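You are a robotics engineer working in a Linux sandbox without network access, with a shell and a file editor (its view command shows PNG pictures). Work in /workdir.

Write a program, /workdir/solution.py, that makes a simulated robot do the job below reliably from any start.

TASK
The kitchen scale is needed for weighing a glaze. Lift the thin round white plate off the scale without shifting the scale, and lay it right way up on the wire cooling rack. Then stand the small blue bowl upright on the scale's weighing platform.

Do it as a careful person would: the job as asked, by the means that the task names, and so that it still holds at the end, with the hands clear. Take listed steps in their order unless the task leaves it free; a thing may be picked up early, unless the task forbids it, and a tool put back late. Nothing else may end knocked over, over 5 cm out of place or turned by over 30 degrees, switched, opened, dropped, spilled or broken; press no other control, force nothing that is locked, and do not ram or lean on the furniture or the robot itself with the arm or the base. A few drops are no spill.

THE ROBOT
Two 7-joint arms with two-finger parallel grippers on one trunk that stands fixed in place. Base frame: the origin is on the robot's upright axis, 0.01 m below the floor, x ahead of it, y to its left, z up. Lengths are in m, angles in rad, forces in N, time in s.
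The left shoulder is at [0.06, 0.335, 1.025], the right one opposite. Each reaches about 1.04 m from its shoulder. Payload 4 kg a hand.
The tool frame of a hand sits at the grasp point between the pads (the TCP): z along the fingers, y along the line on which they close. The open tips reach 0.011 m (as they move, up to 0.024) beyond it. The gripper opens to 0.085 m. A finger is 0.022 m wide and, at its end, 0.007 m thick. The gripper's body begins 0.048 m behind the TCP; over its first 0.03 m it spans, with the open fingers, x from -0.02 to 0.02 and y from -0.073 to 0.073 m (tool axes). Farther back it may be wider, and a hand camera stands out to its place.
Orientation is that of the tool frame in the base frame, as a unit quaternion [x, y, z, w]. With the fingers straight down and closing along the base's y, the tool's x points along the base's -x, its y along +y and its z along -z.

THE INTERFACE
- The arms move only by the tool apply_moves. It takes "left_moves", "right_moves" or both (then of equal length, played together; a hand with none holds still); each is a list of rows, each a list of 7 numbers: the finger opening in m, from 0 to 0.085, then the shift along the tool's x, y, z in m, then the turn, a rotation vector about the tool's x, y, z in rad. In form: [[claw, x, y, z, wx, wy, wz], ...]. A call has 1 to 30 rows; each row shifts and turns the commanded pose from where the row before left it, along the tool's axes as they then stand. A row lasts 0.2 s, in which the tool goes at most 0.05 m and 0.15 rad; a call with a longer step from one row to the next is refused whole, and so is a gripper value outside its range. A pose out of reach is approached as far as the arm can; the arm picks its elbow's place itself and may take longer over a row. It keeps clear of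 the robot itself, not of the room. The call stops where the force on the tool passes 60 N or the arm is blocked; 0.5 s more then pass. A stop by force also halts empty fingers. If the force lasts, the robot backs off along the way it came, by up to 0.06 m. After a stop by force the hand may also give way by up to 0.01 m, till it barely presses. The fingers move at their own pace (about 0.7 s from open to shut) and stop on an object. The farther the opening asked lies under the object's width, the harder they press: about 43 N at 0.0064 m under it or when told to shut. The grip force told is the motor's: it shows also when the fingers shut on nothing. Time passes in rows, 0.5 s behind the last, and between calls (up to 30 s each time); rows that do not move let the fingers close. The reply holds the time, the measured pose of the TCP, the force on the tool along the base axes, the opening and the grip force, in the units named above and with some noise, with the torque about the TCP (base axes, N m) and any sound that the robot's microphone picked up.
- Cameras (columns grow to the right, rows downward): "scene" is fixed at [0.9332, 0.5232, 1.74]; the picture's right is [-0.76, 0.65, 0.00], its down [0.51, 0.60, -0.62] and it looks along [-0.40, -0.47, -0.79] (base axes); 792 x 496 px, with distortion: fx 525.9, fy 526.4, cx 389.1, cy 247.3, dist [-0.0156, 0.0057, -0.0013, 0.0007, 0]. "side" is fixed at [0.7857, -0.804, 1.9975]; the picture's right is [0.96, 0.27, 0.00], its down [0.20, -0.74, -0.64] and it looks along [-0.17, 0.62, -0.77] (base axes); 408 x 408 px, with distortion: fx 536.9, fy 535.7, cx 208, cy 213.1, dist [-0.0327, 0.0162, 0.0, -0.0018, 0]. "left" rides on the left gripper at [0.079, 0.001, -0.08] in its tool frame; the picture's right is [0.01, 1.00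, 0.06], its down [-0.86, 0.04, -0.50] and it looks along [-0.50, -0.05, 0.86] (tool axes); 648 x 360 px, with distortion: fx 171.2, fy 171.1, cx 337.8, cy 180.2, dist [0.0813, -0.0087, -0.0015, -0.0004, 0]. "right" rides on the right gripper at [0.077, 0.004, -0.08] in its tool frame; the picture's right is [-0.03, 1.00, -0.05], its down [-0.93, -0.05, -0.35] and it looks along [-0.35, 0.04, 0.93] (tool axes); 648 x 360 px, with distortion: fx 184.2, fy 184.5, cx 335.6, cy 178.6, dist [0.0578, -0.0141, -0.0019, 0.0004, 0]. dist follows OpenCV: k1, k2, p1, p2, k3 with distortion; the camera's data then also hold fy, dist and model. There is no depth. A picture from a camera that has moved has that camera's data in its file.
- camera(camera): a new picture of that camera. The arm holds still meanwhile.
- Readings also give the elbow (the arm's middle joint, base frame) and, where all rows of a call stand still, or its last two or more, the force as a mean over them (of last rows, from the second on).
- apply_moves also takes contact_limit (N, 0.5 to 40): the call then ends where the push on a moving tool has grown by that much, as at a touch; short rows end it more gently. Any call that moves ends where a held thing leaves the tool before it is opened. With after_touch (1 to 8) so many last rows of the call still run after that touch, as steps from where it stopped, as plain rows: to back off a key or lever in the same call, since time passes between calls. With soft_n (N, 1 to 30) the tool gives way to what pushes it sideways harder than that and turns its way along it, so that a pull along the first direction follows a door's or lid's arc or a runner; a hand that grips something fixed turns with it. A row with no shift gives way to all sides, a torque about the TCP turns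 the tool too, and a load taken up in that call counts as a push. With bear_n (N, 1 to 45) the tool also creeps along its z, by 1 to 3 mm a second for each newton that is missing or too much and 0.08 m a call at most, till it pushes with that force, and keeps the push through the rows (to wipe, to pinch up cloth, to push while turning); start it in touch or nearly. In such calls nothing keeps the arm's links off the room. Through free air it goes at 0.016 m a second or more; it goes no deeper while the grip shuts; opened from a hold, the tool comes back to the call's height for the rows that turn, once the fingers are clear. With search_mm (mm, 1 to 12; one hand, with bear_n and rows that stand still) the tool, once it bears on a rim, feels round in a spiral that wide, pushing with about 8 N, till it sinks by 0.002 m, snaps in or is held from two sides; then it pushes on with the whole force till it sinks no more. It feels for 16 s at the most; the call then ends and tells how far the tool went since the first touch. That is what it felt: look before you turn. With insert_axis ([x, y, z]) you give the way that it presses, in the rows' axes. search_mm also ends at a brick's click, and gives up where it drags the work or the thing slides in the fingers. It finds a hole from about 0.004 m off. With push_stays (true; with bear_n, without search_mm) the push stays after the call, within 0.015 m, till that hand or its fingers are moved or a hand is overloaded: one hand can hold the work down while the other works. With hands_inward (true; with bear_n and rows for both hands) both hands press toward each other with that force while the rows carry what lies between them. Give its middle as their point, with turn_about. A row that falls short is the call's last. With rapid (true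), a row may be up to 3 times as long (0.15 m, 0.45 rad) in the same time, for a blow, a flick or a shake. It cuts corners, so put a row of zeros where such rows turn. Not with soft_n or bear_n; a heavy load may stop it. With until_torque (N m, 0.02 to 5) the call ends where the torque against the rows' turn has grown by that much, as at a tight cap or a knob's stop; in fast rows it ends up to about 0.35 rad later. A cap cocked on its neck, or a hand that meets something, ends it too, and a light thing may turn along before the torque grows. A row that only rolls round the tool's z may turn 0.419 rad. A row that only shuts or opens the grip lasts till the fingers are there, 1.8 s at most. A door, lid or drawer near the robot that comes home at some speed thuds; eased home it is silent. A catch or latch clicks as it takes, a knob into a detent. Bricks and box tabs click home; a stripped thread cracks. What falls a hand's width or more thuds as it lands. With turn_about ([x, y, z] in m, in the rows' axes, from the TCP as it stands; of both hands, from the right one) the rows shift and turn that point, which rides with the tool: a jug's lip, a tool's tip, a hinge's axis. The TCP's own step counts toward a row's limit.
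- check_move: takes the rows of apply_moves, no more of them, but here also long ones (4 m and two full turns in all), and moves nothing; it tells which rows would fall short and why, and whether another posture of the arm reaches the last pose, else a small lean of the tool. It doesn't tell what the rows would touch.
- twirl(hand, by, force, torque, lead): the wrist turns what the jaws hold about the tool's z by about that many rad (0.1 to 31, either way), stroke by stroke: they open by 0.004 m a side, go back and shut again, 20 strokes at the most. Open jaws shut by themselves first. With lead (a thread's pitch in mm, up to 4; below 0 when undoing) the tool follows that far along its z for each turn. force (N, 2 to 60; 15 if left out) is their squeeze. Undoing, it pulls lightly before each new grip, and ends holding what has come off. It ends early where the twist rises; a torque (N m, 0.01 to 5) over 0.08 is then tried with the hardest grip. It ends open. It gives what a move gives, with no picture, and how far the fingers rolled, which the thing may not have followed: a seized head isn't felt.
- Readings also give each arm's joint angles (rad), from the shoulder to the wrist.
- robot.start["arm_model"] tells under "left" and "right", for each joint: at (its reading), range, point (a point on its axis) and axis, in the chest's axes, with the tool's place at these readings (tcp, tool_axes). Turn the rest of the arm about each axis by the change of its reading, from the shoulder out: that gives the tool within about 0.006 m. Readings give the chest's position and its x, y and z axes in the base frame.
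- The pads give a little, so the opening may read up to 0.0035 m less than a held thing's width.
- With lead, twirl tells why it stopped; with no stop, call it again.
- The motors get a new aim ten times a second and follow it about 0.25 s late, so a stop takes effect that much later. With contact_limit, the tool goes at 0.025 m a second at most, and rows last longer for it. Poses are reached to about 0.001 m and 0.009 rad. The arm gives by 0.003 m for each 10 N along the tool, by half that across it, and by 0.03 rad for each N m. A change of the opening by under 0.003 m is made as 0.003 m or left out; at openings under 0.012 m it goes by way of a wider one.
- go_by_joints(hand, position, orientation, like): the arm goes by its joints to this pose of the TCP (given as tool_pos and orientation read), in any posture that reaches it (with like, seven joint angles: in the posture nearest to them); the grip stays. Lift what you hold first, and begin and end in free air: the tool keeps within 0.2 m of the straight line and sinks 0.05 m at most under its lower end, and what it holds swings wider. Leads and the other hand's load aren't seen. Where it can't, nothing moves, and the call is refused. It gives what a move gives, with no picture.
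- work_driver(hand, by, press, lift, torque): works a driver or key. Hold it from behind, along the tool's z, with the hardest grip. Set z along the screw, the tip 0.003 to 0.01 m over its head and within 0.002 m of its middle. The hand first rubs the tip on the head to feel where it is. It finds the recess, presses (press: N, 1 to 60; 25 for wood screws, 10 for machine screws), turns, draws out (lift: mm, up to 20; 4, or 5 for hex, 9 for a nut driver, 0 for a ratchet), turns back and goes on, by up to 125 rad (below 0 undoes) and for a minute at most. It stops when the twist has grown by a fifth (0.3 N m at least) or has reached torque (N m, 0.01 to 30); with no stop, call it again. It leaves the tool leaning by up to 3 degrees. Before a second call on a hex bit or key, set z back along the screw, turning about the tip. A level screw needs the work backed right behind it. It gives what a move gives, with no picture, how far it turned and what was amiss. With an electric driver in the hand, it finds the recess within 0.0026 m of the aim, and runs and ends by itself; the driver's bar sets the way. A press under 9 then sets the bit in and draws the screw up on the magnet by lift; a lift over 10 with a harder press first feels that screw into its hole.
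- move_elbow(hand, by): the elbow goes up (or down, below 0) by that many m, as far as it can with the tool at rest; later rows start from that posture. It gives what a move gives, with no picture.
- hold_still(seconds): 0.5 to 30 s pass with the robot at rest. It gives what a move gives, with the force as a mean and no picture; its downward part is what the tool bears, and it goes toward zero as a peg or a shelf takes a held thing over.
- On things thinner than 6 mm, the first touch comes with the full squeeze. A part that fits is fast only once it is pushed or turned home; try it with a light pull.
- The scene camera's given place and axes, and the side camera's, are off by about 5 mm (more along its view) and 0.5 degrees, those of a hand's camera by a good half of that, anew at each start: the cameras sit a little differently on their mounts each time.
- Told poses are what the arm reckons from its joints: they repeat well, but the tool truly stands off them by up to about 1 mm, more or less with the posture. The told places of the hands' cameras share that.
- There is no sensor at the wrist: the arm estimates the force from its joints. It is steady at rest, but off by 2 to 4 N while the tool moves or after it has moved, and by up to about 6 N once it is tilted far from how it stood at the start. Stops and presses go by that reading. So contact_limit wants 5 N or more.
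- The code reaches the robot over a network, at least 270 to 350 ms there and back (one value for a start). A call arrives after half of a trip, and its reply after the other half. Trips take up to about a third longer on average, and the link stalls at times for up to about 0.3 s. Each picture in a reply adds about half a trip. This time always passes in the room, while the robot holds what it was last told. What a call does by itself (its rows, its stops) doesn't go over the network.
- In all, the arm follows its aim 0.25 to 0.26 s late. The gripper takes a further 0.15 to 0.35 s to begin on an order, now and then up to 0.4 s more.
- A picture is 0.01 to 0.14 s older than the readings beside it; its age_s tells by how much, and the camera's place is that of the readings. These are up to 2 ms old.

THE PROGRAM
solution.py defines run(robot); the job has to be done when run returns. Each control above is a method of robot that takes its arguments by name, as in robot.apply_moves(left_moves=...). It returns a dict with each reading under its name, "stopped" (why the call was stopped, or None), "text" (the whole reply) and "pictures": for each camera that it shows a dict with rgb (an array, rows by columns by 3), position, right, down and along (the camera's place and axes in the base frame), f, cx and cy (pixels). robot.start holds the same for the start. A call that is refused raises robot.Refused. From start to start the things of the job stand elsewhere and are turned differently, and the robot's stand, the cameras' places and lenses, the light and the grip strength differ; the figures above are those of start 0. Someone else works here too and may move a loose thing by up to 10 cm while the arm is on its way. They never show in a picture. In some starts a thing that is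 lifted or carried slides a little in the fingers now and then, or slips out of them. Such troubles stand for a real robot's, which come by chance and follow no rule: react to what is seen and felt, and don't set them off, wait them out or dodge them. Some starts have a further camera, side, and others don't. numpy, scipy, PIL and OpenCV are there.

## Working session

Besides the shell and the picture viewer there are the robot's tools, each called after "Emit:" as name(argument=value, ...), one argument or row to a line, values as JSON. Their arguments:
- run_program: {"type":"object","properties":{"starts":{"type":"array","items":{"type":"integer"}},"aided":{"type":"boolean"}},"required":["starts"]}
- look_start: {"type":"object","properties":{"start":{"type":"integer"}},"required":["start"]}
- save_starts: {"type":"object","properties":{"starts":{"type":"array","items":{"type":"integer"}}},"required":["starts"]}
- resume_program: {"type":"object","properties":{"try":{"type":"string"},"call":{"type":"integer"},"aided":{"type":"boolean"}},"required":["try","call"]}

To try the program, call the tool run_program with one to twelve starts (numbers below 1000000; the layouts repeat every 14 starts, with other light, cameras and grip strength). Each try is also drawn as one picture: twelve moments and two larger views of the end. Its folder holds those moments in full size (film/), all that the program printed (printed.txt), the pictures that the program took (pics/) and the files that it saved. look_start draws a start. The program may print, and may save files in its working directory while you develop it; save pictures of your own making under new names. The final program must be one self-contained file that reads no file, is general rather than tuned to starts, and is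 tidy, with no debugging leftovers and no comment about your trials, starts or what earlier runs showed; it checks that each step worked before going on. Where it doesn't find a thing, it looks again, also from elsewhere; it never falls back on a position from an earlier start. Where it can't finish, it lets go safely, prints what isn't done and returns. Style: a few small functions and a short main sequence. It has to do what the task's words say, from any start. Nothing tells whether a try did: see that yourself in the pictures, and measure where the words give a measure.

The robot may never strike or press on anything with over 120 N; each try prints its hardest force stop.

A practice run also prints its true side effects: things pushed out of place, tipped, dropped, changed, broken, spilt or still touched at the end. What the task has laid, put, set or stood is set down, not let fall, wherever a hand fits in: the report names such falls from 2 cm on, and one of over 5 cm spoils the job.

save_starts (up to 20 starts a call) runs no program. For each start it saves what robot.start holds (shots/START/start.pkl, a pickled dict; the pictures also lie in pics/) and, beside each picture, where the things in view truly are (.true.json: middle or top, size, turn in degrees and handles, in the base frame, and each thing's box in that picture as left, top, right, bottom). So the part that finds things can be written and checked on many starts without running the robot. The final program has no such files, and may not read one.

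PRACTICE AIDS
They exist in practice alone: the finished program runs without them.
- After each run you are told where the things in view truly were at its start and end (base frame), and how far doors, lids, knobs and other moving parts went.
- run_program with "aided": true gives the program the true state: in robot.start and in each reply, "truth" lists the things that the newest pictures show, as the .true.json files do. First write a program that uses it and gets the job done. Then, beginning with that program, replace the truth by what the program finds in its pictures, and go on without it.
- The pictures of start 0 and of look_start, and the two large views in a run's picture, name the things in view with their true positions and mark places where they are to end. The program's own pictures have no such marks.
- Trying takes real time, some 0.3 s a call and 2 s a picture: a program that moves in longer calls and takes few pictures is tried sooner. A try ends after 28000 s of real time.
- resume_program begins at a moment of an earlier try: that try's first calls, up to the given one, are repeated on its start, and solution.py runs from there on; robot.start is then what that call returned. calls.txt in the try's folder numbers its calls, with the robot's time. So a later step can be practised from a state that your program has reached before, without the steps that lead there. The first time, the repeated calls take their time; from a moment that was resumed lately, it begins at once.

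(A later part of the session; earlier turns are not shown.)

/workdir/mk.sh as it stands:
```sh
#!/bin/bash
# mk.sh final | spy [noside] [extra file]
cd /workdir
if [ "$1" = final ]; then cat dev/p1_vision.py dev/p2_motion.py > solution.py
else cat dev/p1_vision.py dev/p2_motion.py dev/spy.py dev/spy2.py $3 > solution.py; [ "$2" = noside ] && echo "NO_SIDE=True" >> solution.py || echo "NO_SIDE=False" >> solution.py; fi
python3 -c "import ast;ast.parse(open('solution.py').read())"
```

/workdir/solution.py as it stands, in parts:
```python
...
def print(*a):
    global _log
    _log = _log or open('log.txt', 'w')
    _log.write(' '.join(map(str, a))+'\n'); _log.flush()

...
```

View /workdir/dbg/ends.png

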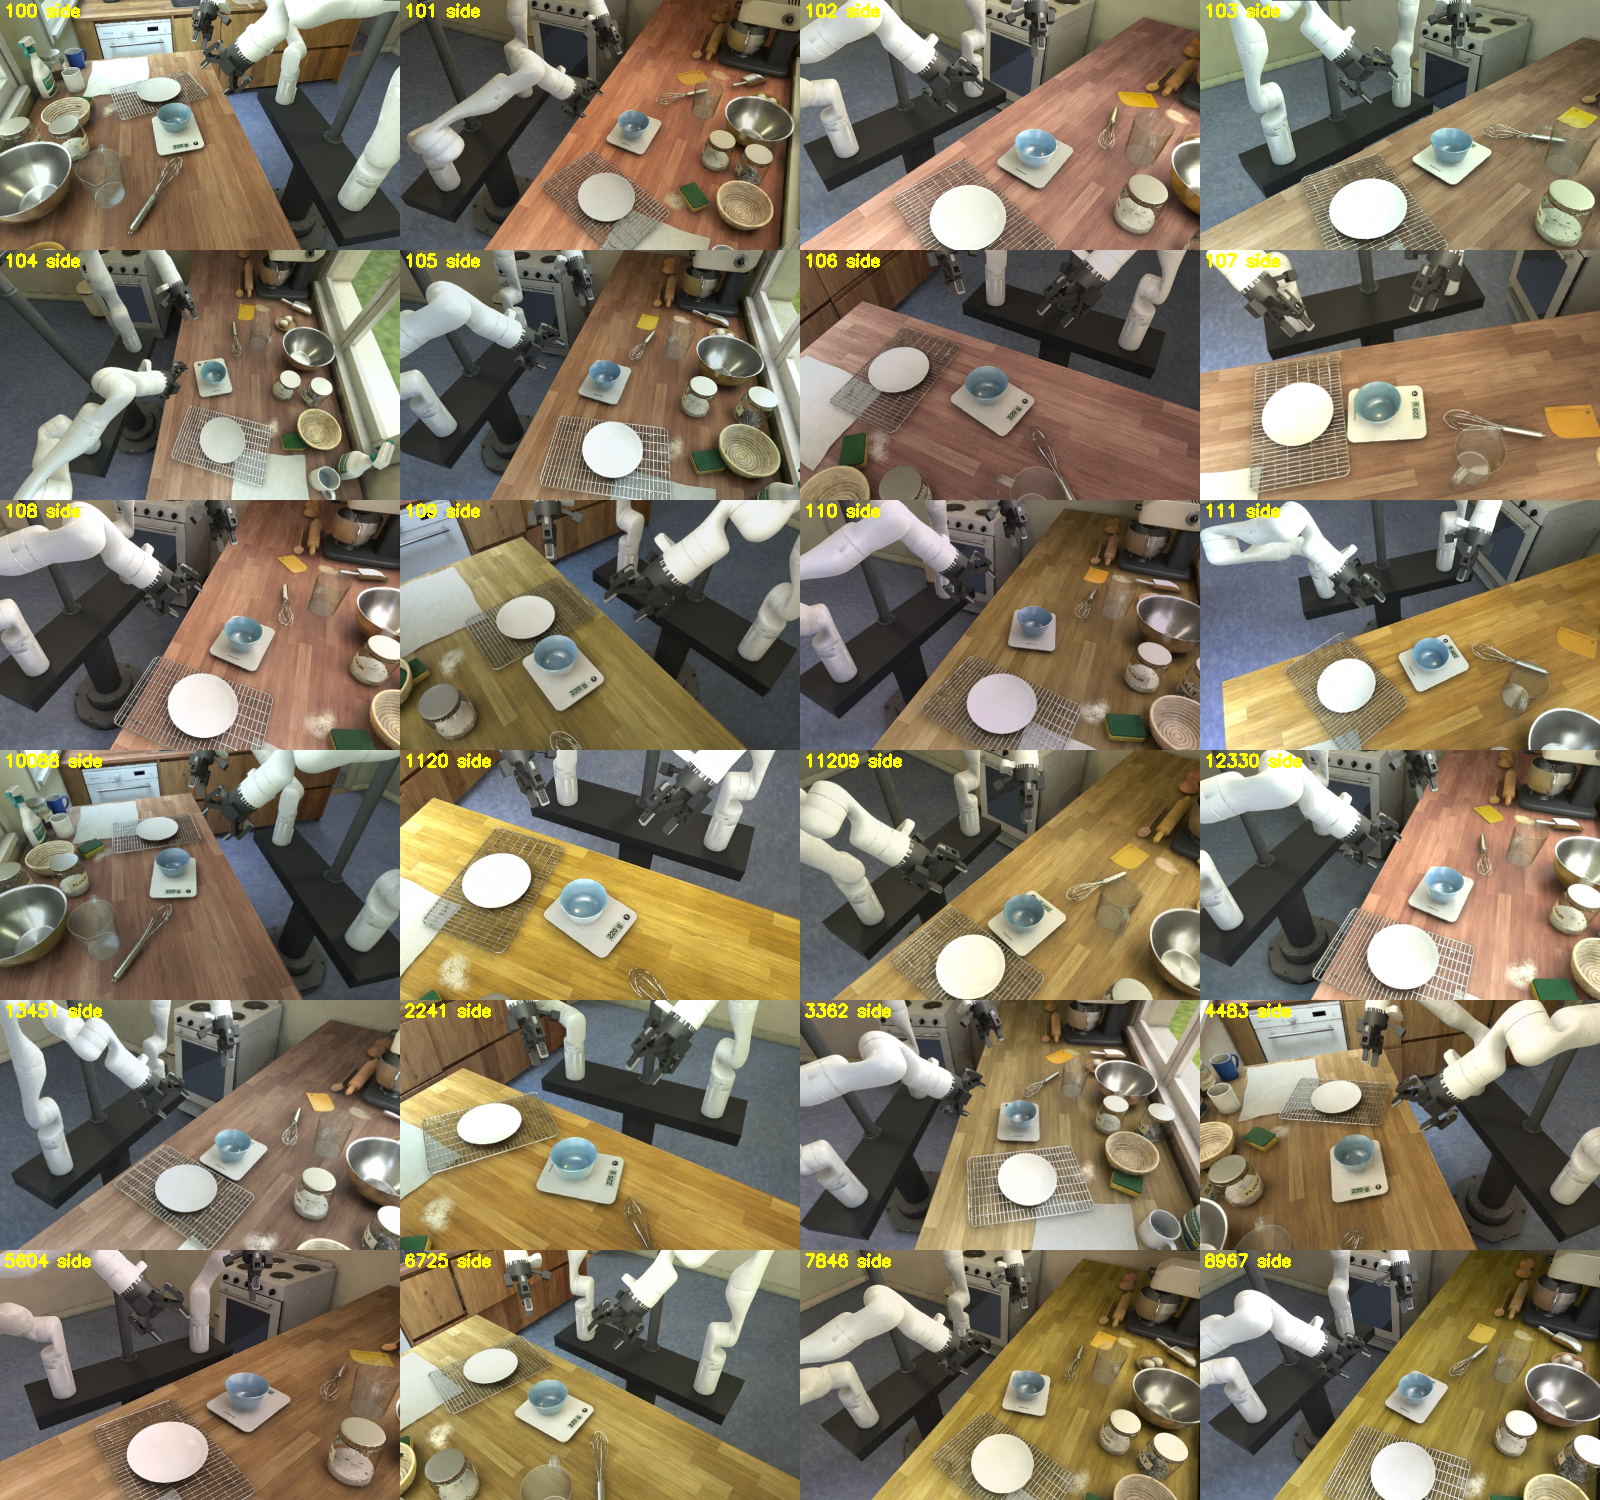

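Emit:
run_program(
  starts=[200,201,202,203,204,205,206,207],
  aided=true,
)

```text
start 200: the program ran to its end; ended at 186 s after 118 calls; force stops 0; side effects: none; picture: runs/023_start200/film.png
truly, at the start (base frame, m): side plate middle [0.684, 0.082, 0.923], turned -170.0 degrees; cooling rack top [0.732, -0.216, 0.914], turned -2.0 degrees; small bowl middle [0.531, 0.475, 0.932], turned 16.0 degrees; kitchen scale pan top [0.684, 0.082, 0.913], turned -170.0 degrees; kitchen scale tare button middle [0.611, 0.174, 0.914], slid to -0.0 (shut 0.0, open 0.002); cooling rack middle [0.732, -0.216, 0.905], turned -2.0 degrees; kitchen scale middle [0.681, 0.1, 0.904], turned -170.0 degrees
truly, at the end (base frame, m): side plate middle [0.729, -0.208, 0.923], turned 167.0 degrees; cooling rack top [0.732, -0.216, 0.913], turned -2.0 degrees; small bowl middle [0.684, 0.08, 0.95], turned -16.0 degrees; kitchen scale pan top [0.684, 0.082, 0.913], turned -170.0 degrees; kitchen scale tare button middle [0.611, 0.174, 0.914], slid to -0.0 (shut 0.0, open 0.002); cooling rack middle [0.732, -0.216, 0.904], turned -2.0 degrees; kitchen scale middle [0.681, 0.1, 0.904], turned -170.0 degrees; whisk middle [0.756, 0.419, 0.922], turned -68.0 degrees
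truly, parts that move: kitchen scale tare button slides from 0 (shut) to 2 (open) mm: -0 at the start, -0 to -0 on the way, -0 at the end
Done: the plate lies on the rack and the bowl stands on the scale.

start 201: the program ran to its end; ended at 180 s after 114 calls; force stops 0; side effects: none; picture: runs/023_start201/film.png
truly, at the start (base frame, m): side plate middle [0.649, -0.013, 0.933], turned -177.0 degrees; cooling rack top [0.635, -0.333, 0.923], turned -15.0 degrees; small bowl middle [0.511, 0.435, 0.941], turned -129.0 degrees; kitchen scale pan top [0.649, -0.013, 0.923], turned -177.0 degrees; kitchen scale tare button middle [0.588, 0.088, 0.924], slid to -0.0 (shut 0.0, open 0.002); cooling rack middle [0.635, -0.333, 0.914], turned -15.0 degrees; kitchen scale middle [0.648, 0.005, 0.914], turned -177.0 degrees; whisk middle [0.748, 0.268, 0.931], turned -143.0 degrees
truly, at the end (base frame, m): side plate middle [0.635, -0.332, 0.933], turned 152.0 degrees; cooling rack top [0.635, -0.333, 0.923], turned -15.0 degrees; small bowl middle [0.648, -0.013, 0.959], turned -170.0 degrees; kitchen scale pan top [0.649, -0.013, 0.923], turned -177.0 degrees; kitchen scale tare button middle [0.588, 0.088, 0.924], slid to -0.0 (shut 0.0, open 0.002); cooling rack middle [0.635, -0.333, 0.914], turned -15.0 degrees; kitchen scale middle [0.648, 0.005, 0.914], turned -177.0 degrees; whisk middle [0.748, 0.268, 0.931], turned -143.0 degrees; measuring jug middle [0.89, 0.222, 0.977], turned -148.0 degrees
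truly, parts that move: kitchen scale tare button slides from 0 (shut) to 2 (open) mm: -0 at the start, -0 to -0 on the way, -0 at the end
Done: the plate lies on the rack and the bowl stands on the scale.

start 202: the program ran to its end; ended at 181 s after 120 calls; force stops 0; side effects: none; picture: runs/023_start202/film.png
truly, at the start (base frame, m): side plate middle [0.632, 0.067, 0.923], turned -160.0 degrees; cooling rack top [0.722, -0.246, 0.914], turned -7.0 degrees; small bowl middle [0.456, 0.459, 0.932], turned 103.0 degrees; kitchen scale pan top [0.632, 0.067, 0.913], turned -160.0 degrees; kitchen scale middle [0.626, 0.084, 0.904], turned -160.0 degrees; kitchen scale tare button middle [0.545, 0.145, 0.914], slid to -0.0 (shut 0.0, open 0.002); cooling rack middle [0.722, -0.246, 0.905], turned -7.0 degrees
truly, at the end (base frame, m): side plate middle [0.714, -0.243, 0.923], turned 172.0 degrees; cooling rack top [0.722, -0.246, 0.913], turned -7.0 degrees; small bowl middle [0.633, 0.066, 0.95], turned 66.0 degrees; kitchen scale pan top [0.632, 0.067, 0.913], turned -160.0 degrees; kitchen scale tare button middle [0.545, 0.145, 0.914], slid to -0.0 (shut 0.0, open 0.002); kitchen scale middle [0.626, 0.084, 0.904], turned -160.0 degrees; cooling rack middle [0.722, -0.246, 0.904], turned -7.0 degrees; whisk middle [0.721, 0.37, 0.922], turned -82.0 degrees
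truly, parts that move: kitchen scale tare button slides from 0 (shut) to 2 (open) mm: -0 at the start, -0 to -0 on the way, -0 at the end
Done: the plate lies on the rack and the bowl stands on the scale.

start 203: the program ran to its end; ended at 192 s after 118 calls; force stops 0; side effects: none; picture: runs/023_start203/film.png
truly, at the start (base frame, m): side plate middle [0.686, -0.018, 0.921], turned 176.0 degrees; cooling rack top [0.79, -0.318, 0.911], turned -171.0 degrees; small bowl middle [0.697, 0.356, 0.93], turned -60.0 degrees; kitchen scale pan top [0.686, -0.018, 0.911], turned 176.0 degrees; kitchen scale tare button middle [0.638, 0.09, 0.912], slid to -0.0 (shut 0.0, open 0.002); kitchen scale middle [0.687, 0.0, 0.902], turned 176.0 degrees
truly, at the end (base frame, m): side plate middle [0.782, -0.318, 0.921], turned 150.0 degrees; cooling rack top [0.79, -0.318, 0.911], turned -171.0 degrees; small bowl middle [0.686, -0.019, 0.948], turned -92.0 degrees; kitchen scale pan top [0.686, -0.018, 0.911], turned 176.0 degrees; kitchen scale tare button middle [0.638, 0.09, 0.912], slid to -0.0 (shut 0.0, open 0.002); kitchen scale middle [0.687, 0.0, 0.902], turned 176.0 degrees; cooling rack middle [0.79, -0.318, 0.902], turned -171.0 degrees; whisk middle [0.798, 0.287, 0.92], turned -104.0 degrees
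truly, parts that move: kitchen scale tare button slides from 0 (shut) to 2 (open) mm: -0 at the start, -0 to -0 on the way, -0 at the end
Done: the plate lies on the rack and the bowl stands on the scale.

start 204: the program ran to its end; ended at 189 s after 124 calls; force stops 0; side effects: none; picture: runs/023_start204/film.png
truly, at the start (base frame, m): side plate middle [0.696, -0.014, 0.918], turned 170.0 degrees; cooling rack top [0.746, -0.328, 0.908], turned 2.0 degrees; small bowl middle [0.696, 0.305, 0.927], turned -142.0 degrees; kitchen scale pan top [0.696, -0.014, 0.908], turned 170.0 degrees; kitchen scale tare button middle [0.661, 0.098, 0.909], slid to -0.0 (shut 0.0, open 0.002); kitchen scale middle [0.7, 0.004, 0.899], turned 170.0 degrees; cooling rack middle [0.746, -0.328, 0.899], turned 2.0 degrees
truly, at the end (base frame, m): side plate middle [0.741, -0.322, 0.918], turned 143.0 degrees; cooling rack top [0.747, -0.328, 0.908], turned 2.0 degrees; small bowl middle [0.698, -0.013, 0.945], turned -175.0 degrees; kitchen scale pan top [0.696, -0.014, 0.908], turned 170.0 degrees; kitchen scale tare button middle [0.661, 0.098, 0.909], slid to -0.0 (shut 0.0, open 0.002); kitchen scale middle [0.7, 0.004, 0.899], turned 170.0 degrees; cooling rack middle [0.747, -0.328, 0.899], turned 2.0 degrees; whisk middle [0.828, 0.265, 0.917], turned -130.0 degrees
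truly, parts that move: kitchen scale tare button slides from 0 (shut) to 2 (open) mm: -0 at the start, -0 to -0 on the way, -0 at the end
Done: the plate lies on the rack and the bowl stands on the scale.

start 205: the program ran to its end; ended at 172 s after 114 calls; force stops 0; side effects: none; picture: runs/023_start205/film.png
truly, at the start (base frame, m): side plate middle [0.649, -0.132, 0.932], turned 166.0 degrees; cooling rack top [0.585, -0.357, 0.922], turned 173.0 degrees; small bowl middle [0.679, 0.297, 0.941], turned -115.0 degrees; kitchen scale pan top [0.649, -0.132, 0.922], turned 166.0 degrees; kitchen scale tare button middle [0.622, -0.017, 0.923], slid to -0.0 (shut 0.0, open 0.002); kitchen scale middle [0.654, -0.114, 0.913], turned 166.0 degrees; cooling rack middle [0.585, -0.357, 0.913], turned 173.0 degrees; whisk middle [0.793, 0.16, 0.931], turned -119.0 degrees
truly, at the end (base frame, m): side plate middle [0.592, -0.355, 0.932], turned 135.0 degrees; cooling rack top [0.585, -0.357, 0.922], turned 173.0 degrees; small bowl middle [0.651, -0.134, 0.959], turned -147.0 degrees; kitchen scale pan top [0.649, -0.132, 0.922], turned 166.0 degrees; cooling rack middle [0.585, -0.357, 0.913], turned 173.0 degrees; kitchen scale tare button middle [0.622, -0.017, 0.923], slid to -0.0 (shut 0.0, open 0.002); kitchen scale middle [0.654, -0.114, 0.913], turned 166.0 degrees; measuring jug middle [0.885, 0.042, 0.977], turned -60.0 degrees; whisk middle [0.793, 0.16, 0.931], turned -119.0 degrees
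truly, parts that move: kitchen scale tare button slides from 0 (shut) to 2 (open) mm: -0 at the start, -0 to -0 on the way, -0 at the end
Done: the plate lies on the rack and the bowl stands on the scale.

start 206: the program ran to its end; ended at 179 s after 114 calls; force stops 0; side effects: none; picture: runs/023_start206/film.png
truly, at the start (base frame, m): side plate middle [0.789, -0.024, 0.919], turned 175.0 degrees; cooling rack top [0.744, -0.316, 0.909], turned -178.0 degrees; small bowl middle [0.66, 0.28, 0.928], turned 104.0 degrees; kitchen scale pan top [0.789, -0.024, 0.909], turned 175.0 degrees; kitchen scale tare button middle [0.744, 0.085, 0.91], slid to -0.0 (shut 0.0, open 0.002); cooling rack middle [0.744, -0.316, 0.9], turned -178.0 degrees; kitchen scale middle [0.791, -0.006, 0.9], turned 175.0 degrees
truly, at the end (base frame, m): side plate middle [0.765, -0.307, 0.919], turned 160.0 degrees; cooling rack top [0.744, -0.316, 0.909], turned -178.0 degrees; small bowl middle [0.793, -0.025, 0.946], turned 79.0 degrees; kitchen scale pan top [0.789, -0.024, 0.909], turned 175.0 degrees; kitchen scale tare button middle [0.744, 0.085, 0.91], slid to -0.0 (shut 0.0, open 0.002); cooling rack middle [0.744, -0.316, 0.9], turned -178.0 degrees; kitchen scale middle [0.791, -0.006, 0.9], turned 175.0 degrees; whisk middle [0.887, 0.261, 0.918], turned -80.0 degrees
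truly, parts that move: kitchen scale tare button slides from 0 (shut) to 2 (open) mm: -0 at the start, -0 to -0 on the way, -0 at the end
Done: the plate lies on the rack and the bowl stands on the scale.

start 207: the program ran to its end; ended at 185 s after 120 calls; force stops 0; side effects: none; picture: runs/023_start207/film.png
truly, at the start (base frame, m): side plate middle [0.696, -0.056, 0.92], turned 174.0 degrees; cooling rack top [0.635, -0.282, 0.91], turned 173.0 degrees; small bowl middle [0.644, 0.159, 0.928], turned -180.0 degrees; kitchen scale pan top [0.696, -0.056, 0.91], turned 174.0 degrees; kitchen scale tare button middle [0.653, 0.054, 0.911], slid to -0.0 (shut 0.0, open 0.002); cooling rack middle [0.635, -0.282, 0.901], turned 173.0 degrees
truly, at the end (base frame, m): side plate middle [0.653, -0.279, 0.92], turned 154.0 degrees; cooling rack top [0.635, -0.282, 0.91], turned 173.0 degrees; small bowl middle [0.696, -0.058, 0.946], turned 164.0 degrees; kitchen scale pan top [0.696, -0.056, 0.91], turned 174.0 degrees; cooling rack middle [0.635, -0.282, 0.901], turned 173.0 degrees; kitchen scale tare button middle [0.653, 0.054, 0.911], slid to -0.0 (shut 0.0, open 0.002); kitchen scale middle [0.698, -0.038, 0.901], turned 174.0 degrees; whisk middle [0.827, 0.24, 0.918], turned -82.0 degrees
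truly, parts that move: kitchen scale tare button slides from 0 (shut) to 2 (open) mm: -0 at the start, -0 to -0 on the way, -0 at the end
Done: the plate lies on the rack and the bowl stands on the scale.
```

```bash
cd /workdir && python3 dev/sumlog.py 023 | cut -c1-200; ./mk.sh final; cmp solution.py dev/solution_021.py && echo "final restored"
```

```text
023_start200 t 184.5 | plate 0.86/2 bowl 0.82/9 scale 0.92/2 rack 0.72/6 |  [0.06] [] Done: th
023_start201 t 178.2 | plate 0.85/6 bowl 0.84/3 scale 0.91/2 rack 0.72/2 |  [0.03] [] Done: th
023_start202 t 179.0 | plate 0.87/3 bowl 0.87/6 scale 0.89/2 rack 0.73/7 |  [0.07] [] Done: th
023_start203 t 189.9 | plate 0.82/3 bowl 0.90/3 scale 0.87/2 rack 0.52/15 |  [0.05] [] Done: th
023_start204 t 187.0 | plate 0.87/2 bowl 0.83/13 scale 0.87/2 rack 0.66/10 |  [0.03] [] Done: th
023_start205 t 170.8 | plate 0.86/3 bowl 0.87/3 scale 0.88/1 rack 0.58/7 |  [0.03] [] Done: th
023_start206 t 177.9 | plate 0.82/2 bowl 0.83/3 scale 0.83/2 rack 0.53/16 |  [0.04] [] Done: th
023_start207 t 183.4 | plate 0.91/2 bowl 0.86/3 scale 0.76/3 rack 0.65/20 |  [0.05] [] Done: th
final restored
```

```bash
cd /workdir && cmp solution.py dev/solution_021.py && echo identical && python3 -c "import ast;ast.parse(open('solution.py').read());print('parses')" && wc -l solution.py && grep -n "open(\|truth\|pickle\|imwrite\|imread" solution.py; ls runs | tail -5
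```

```text
identical
parses
833 solution.py
023_start203
023_start204
023_start205
023_start206
023_start207
```

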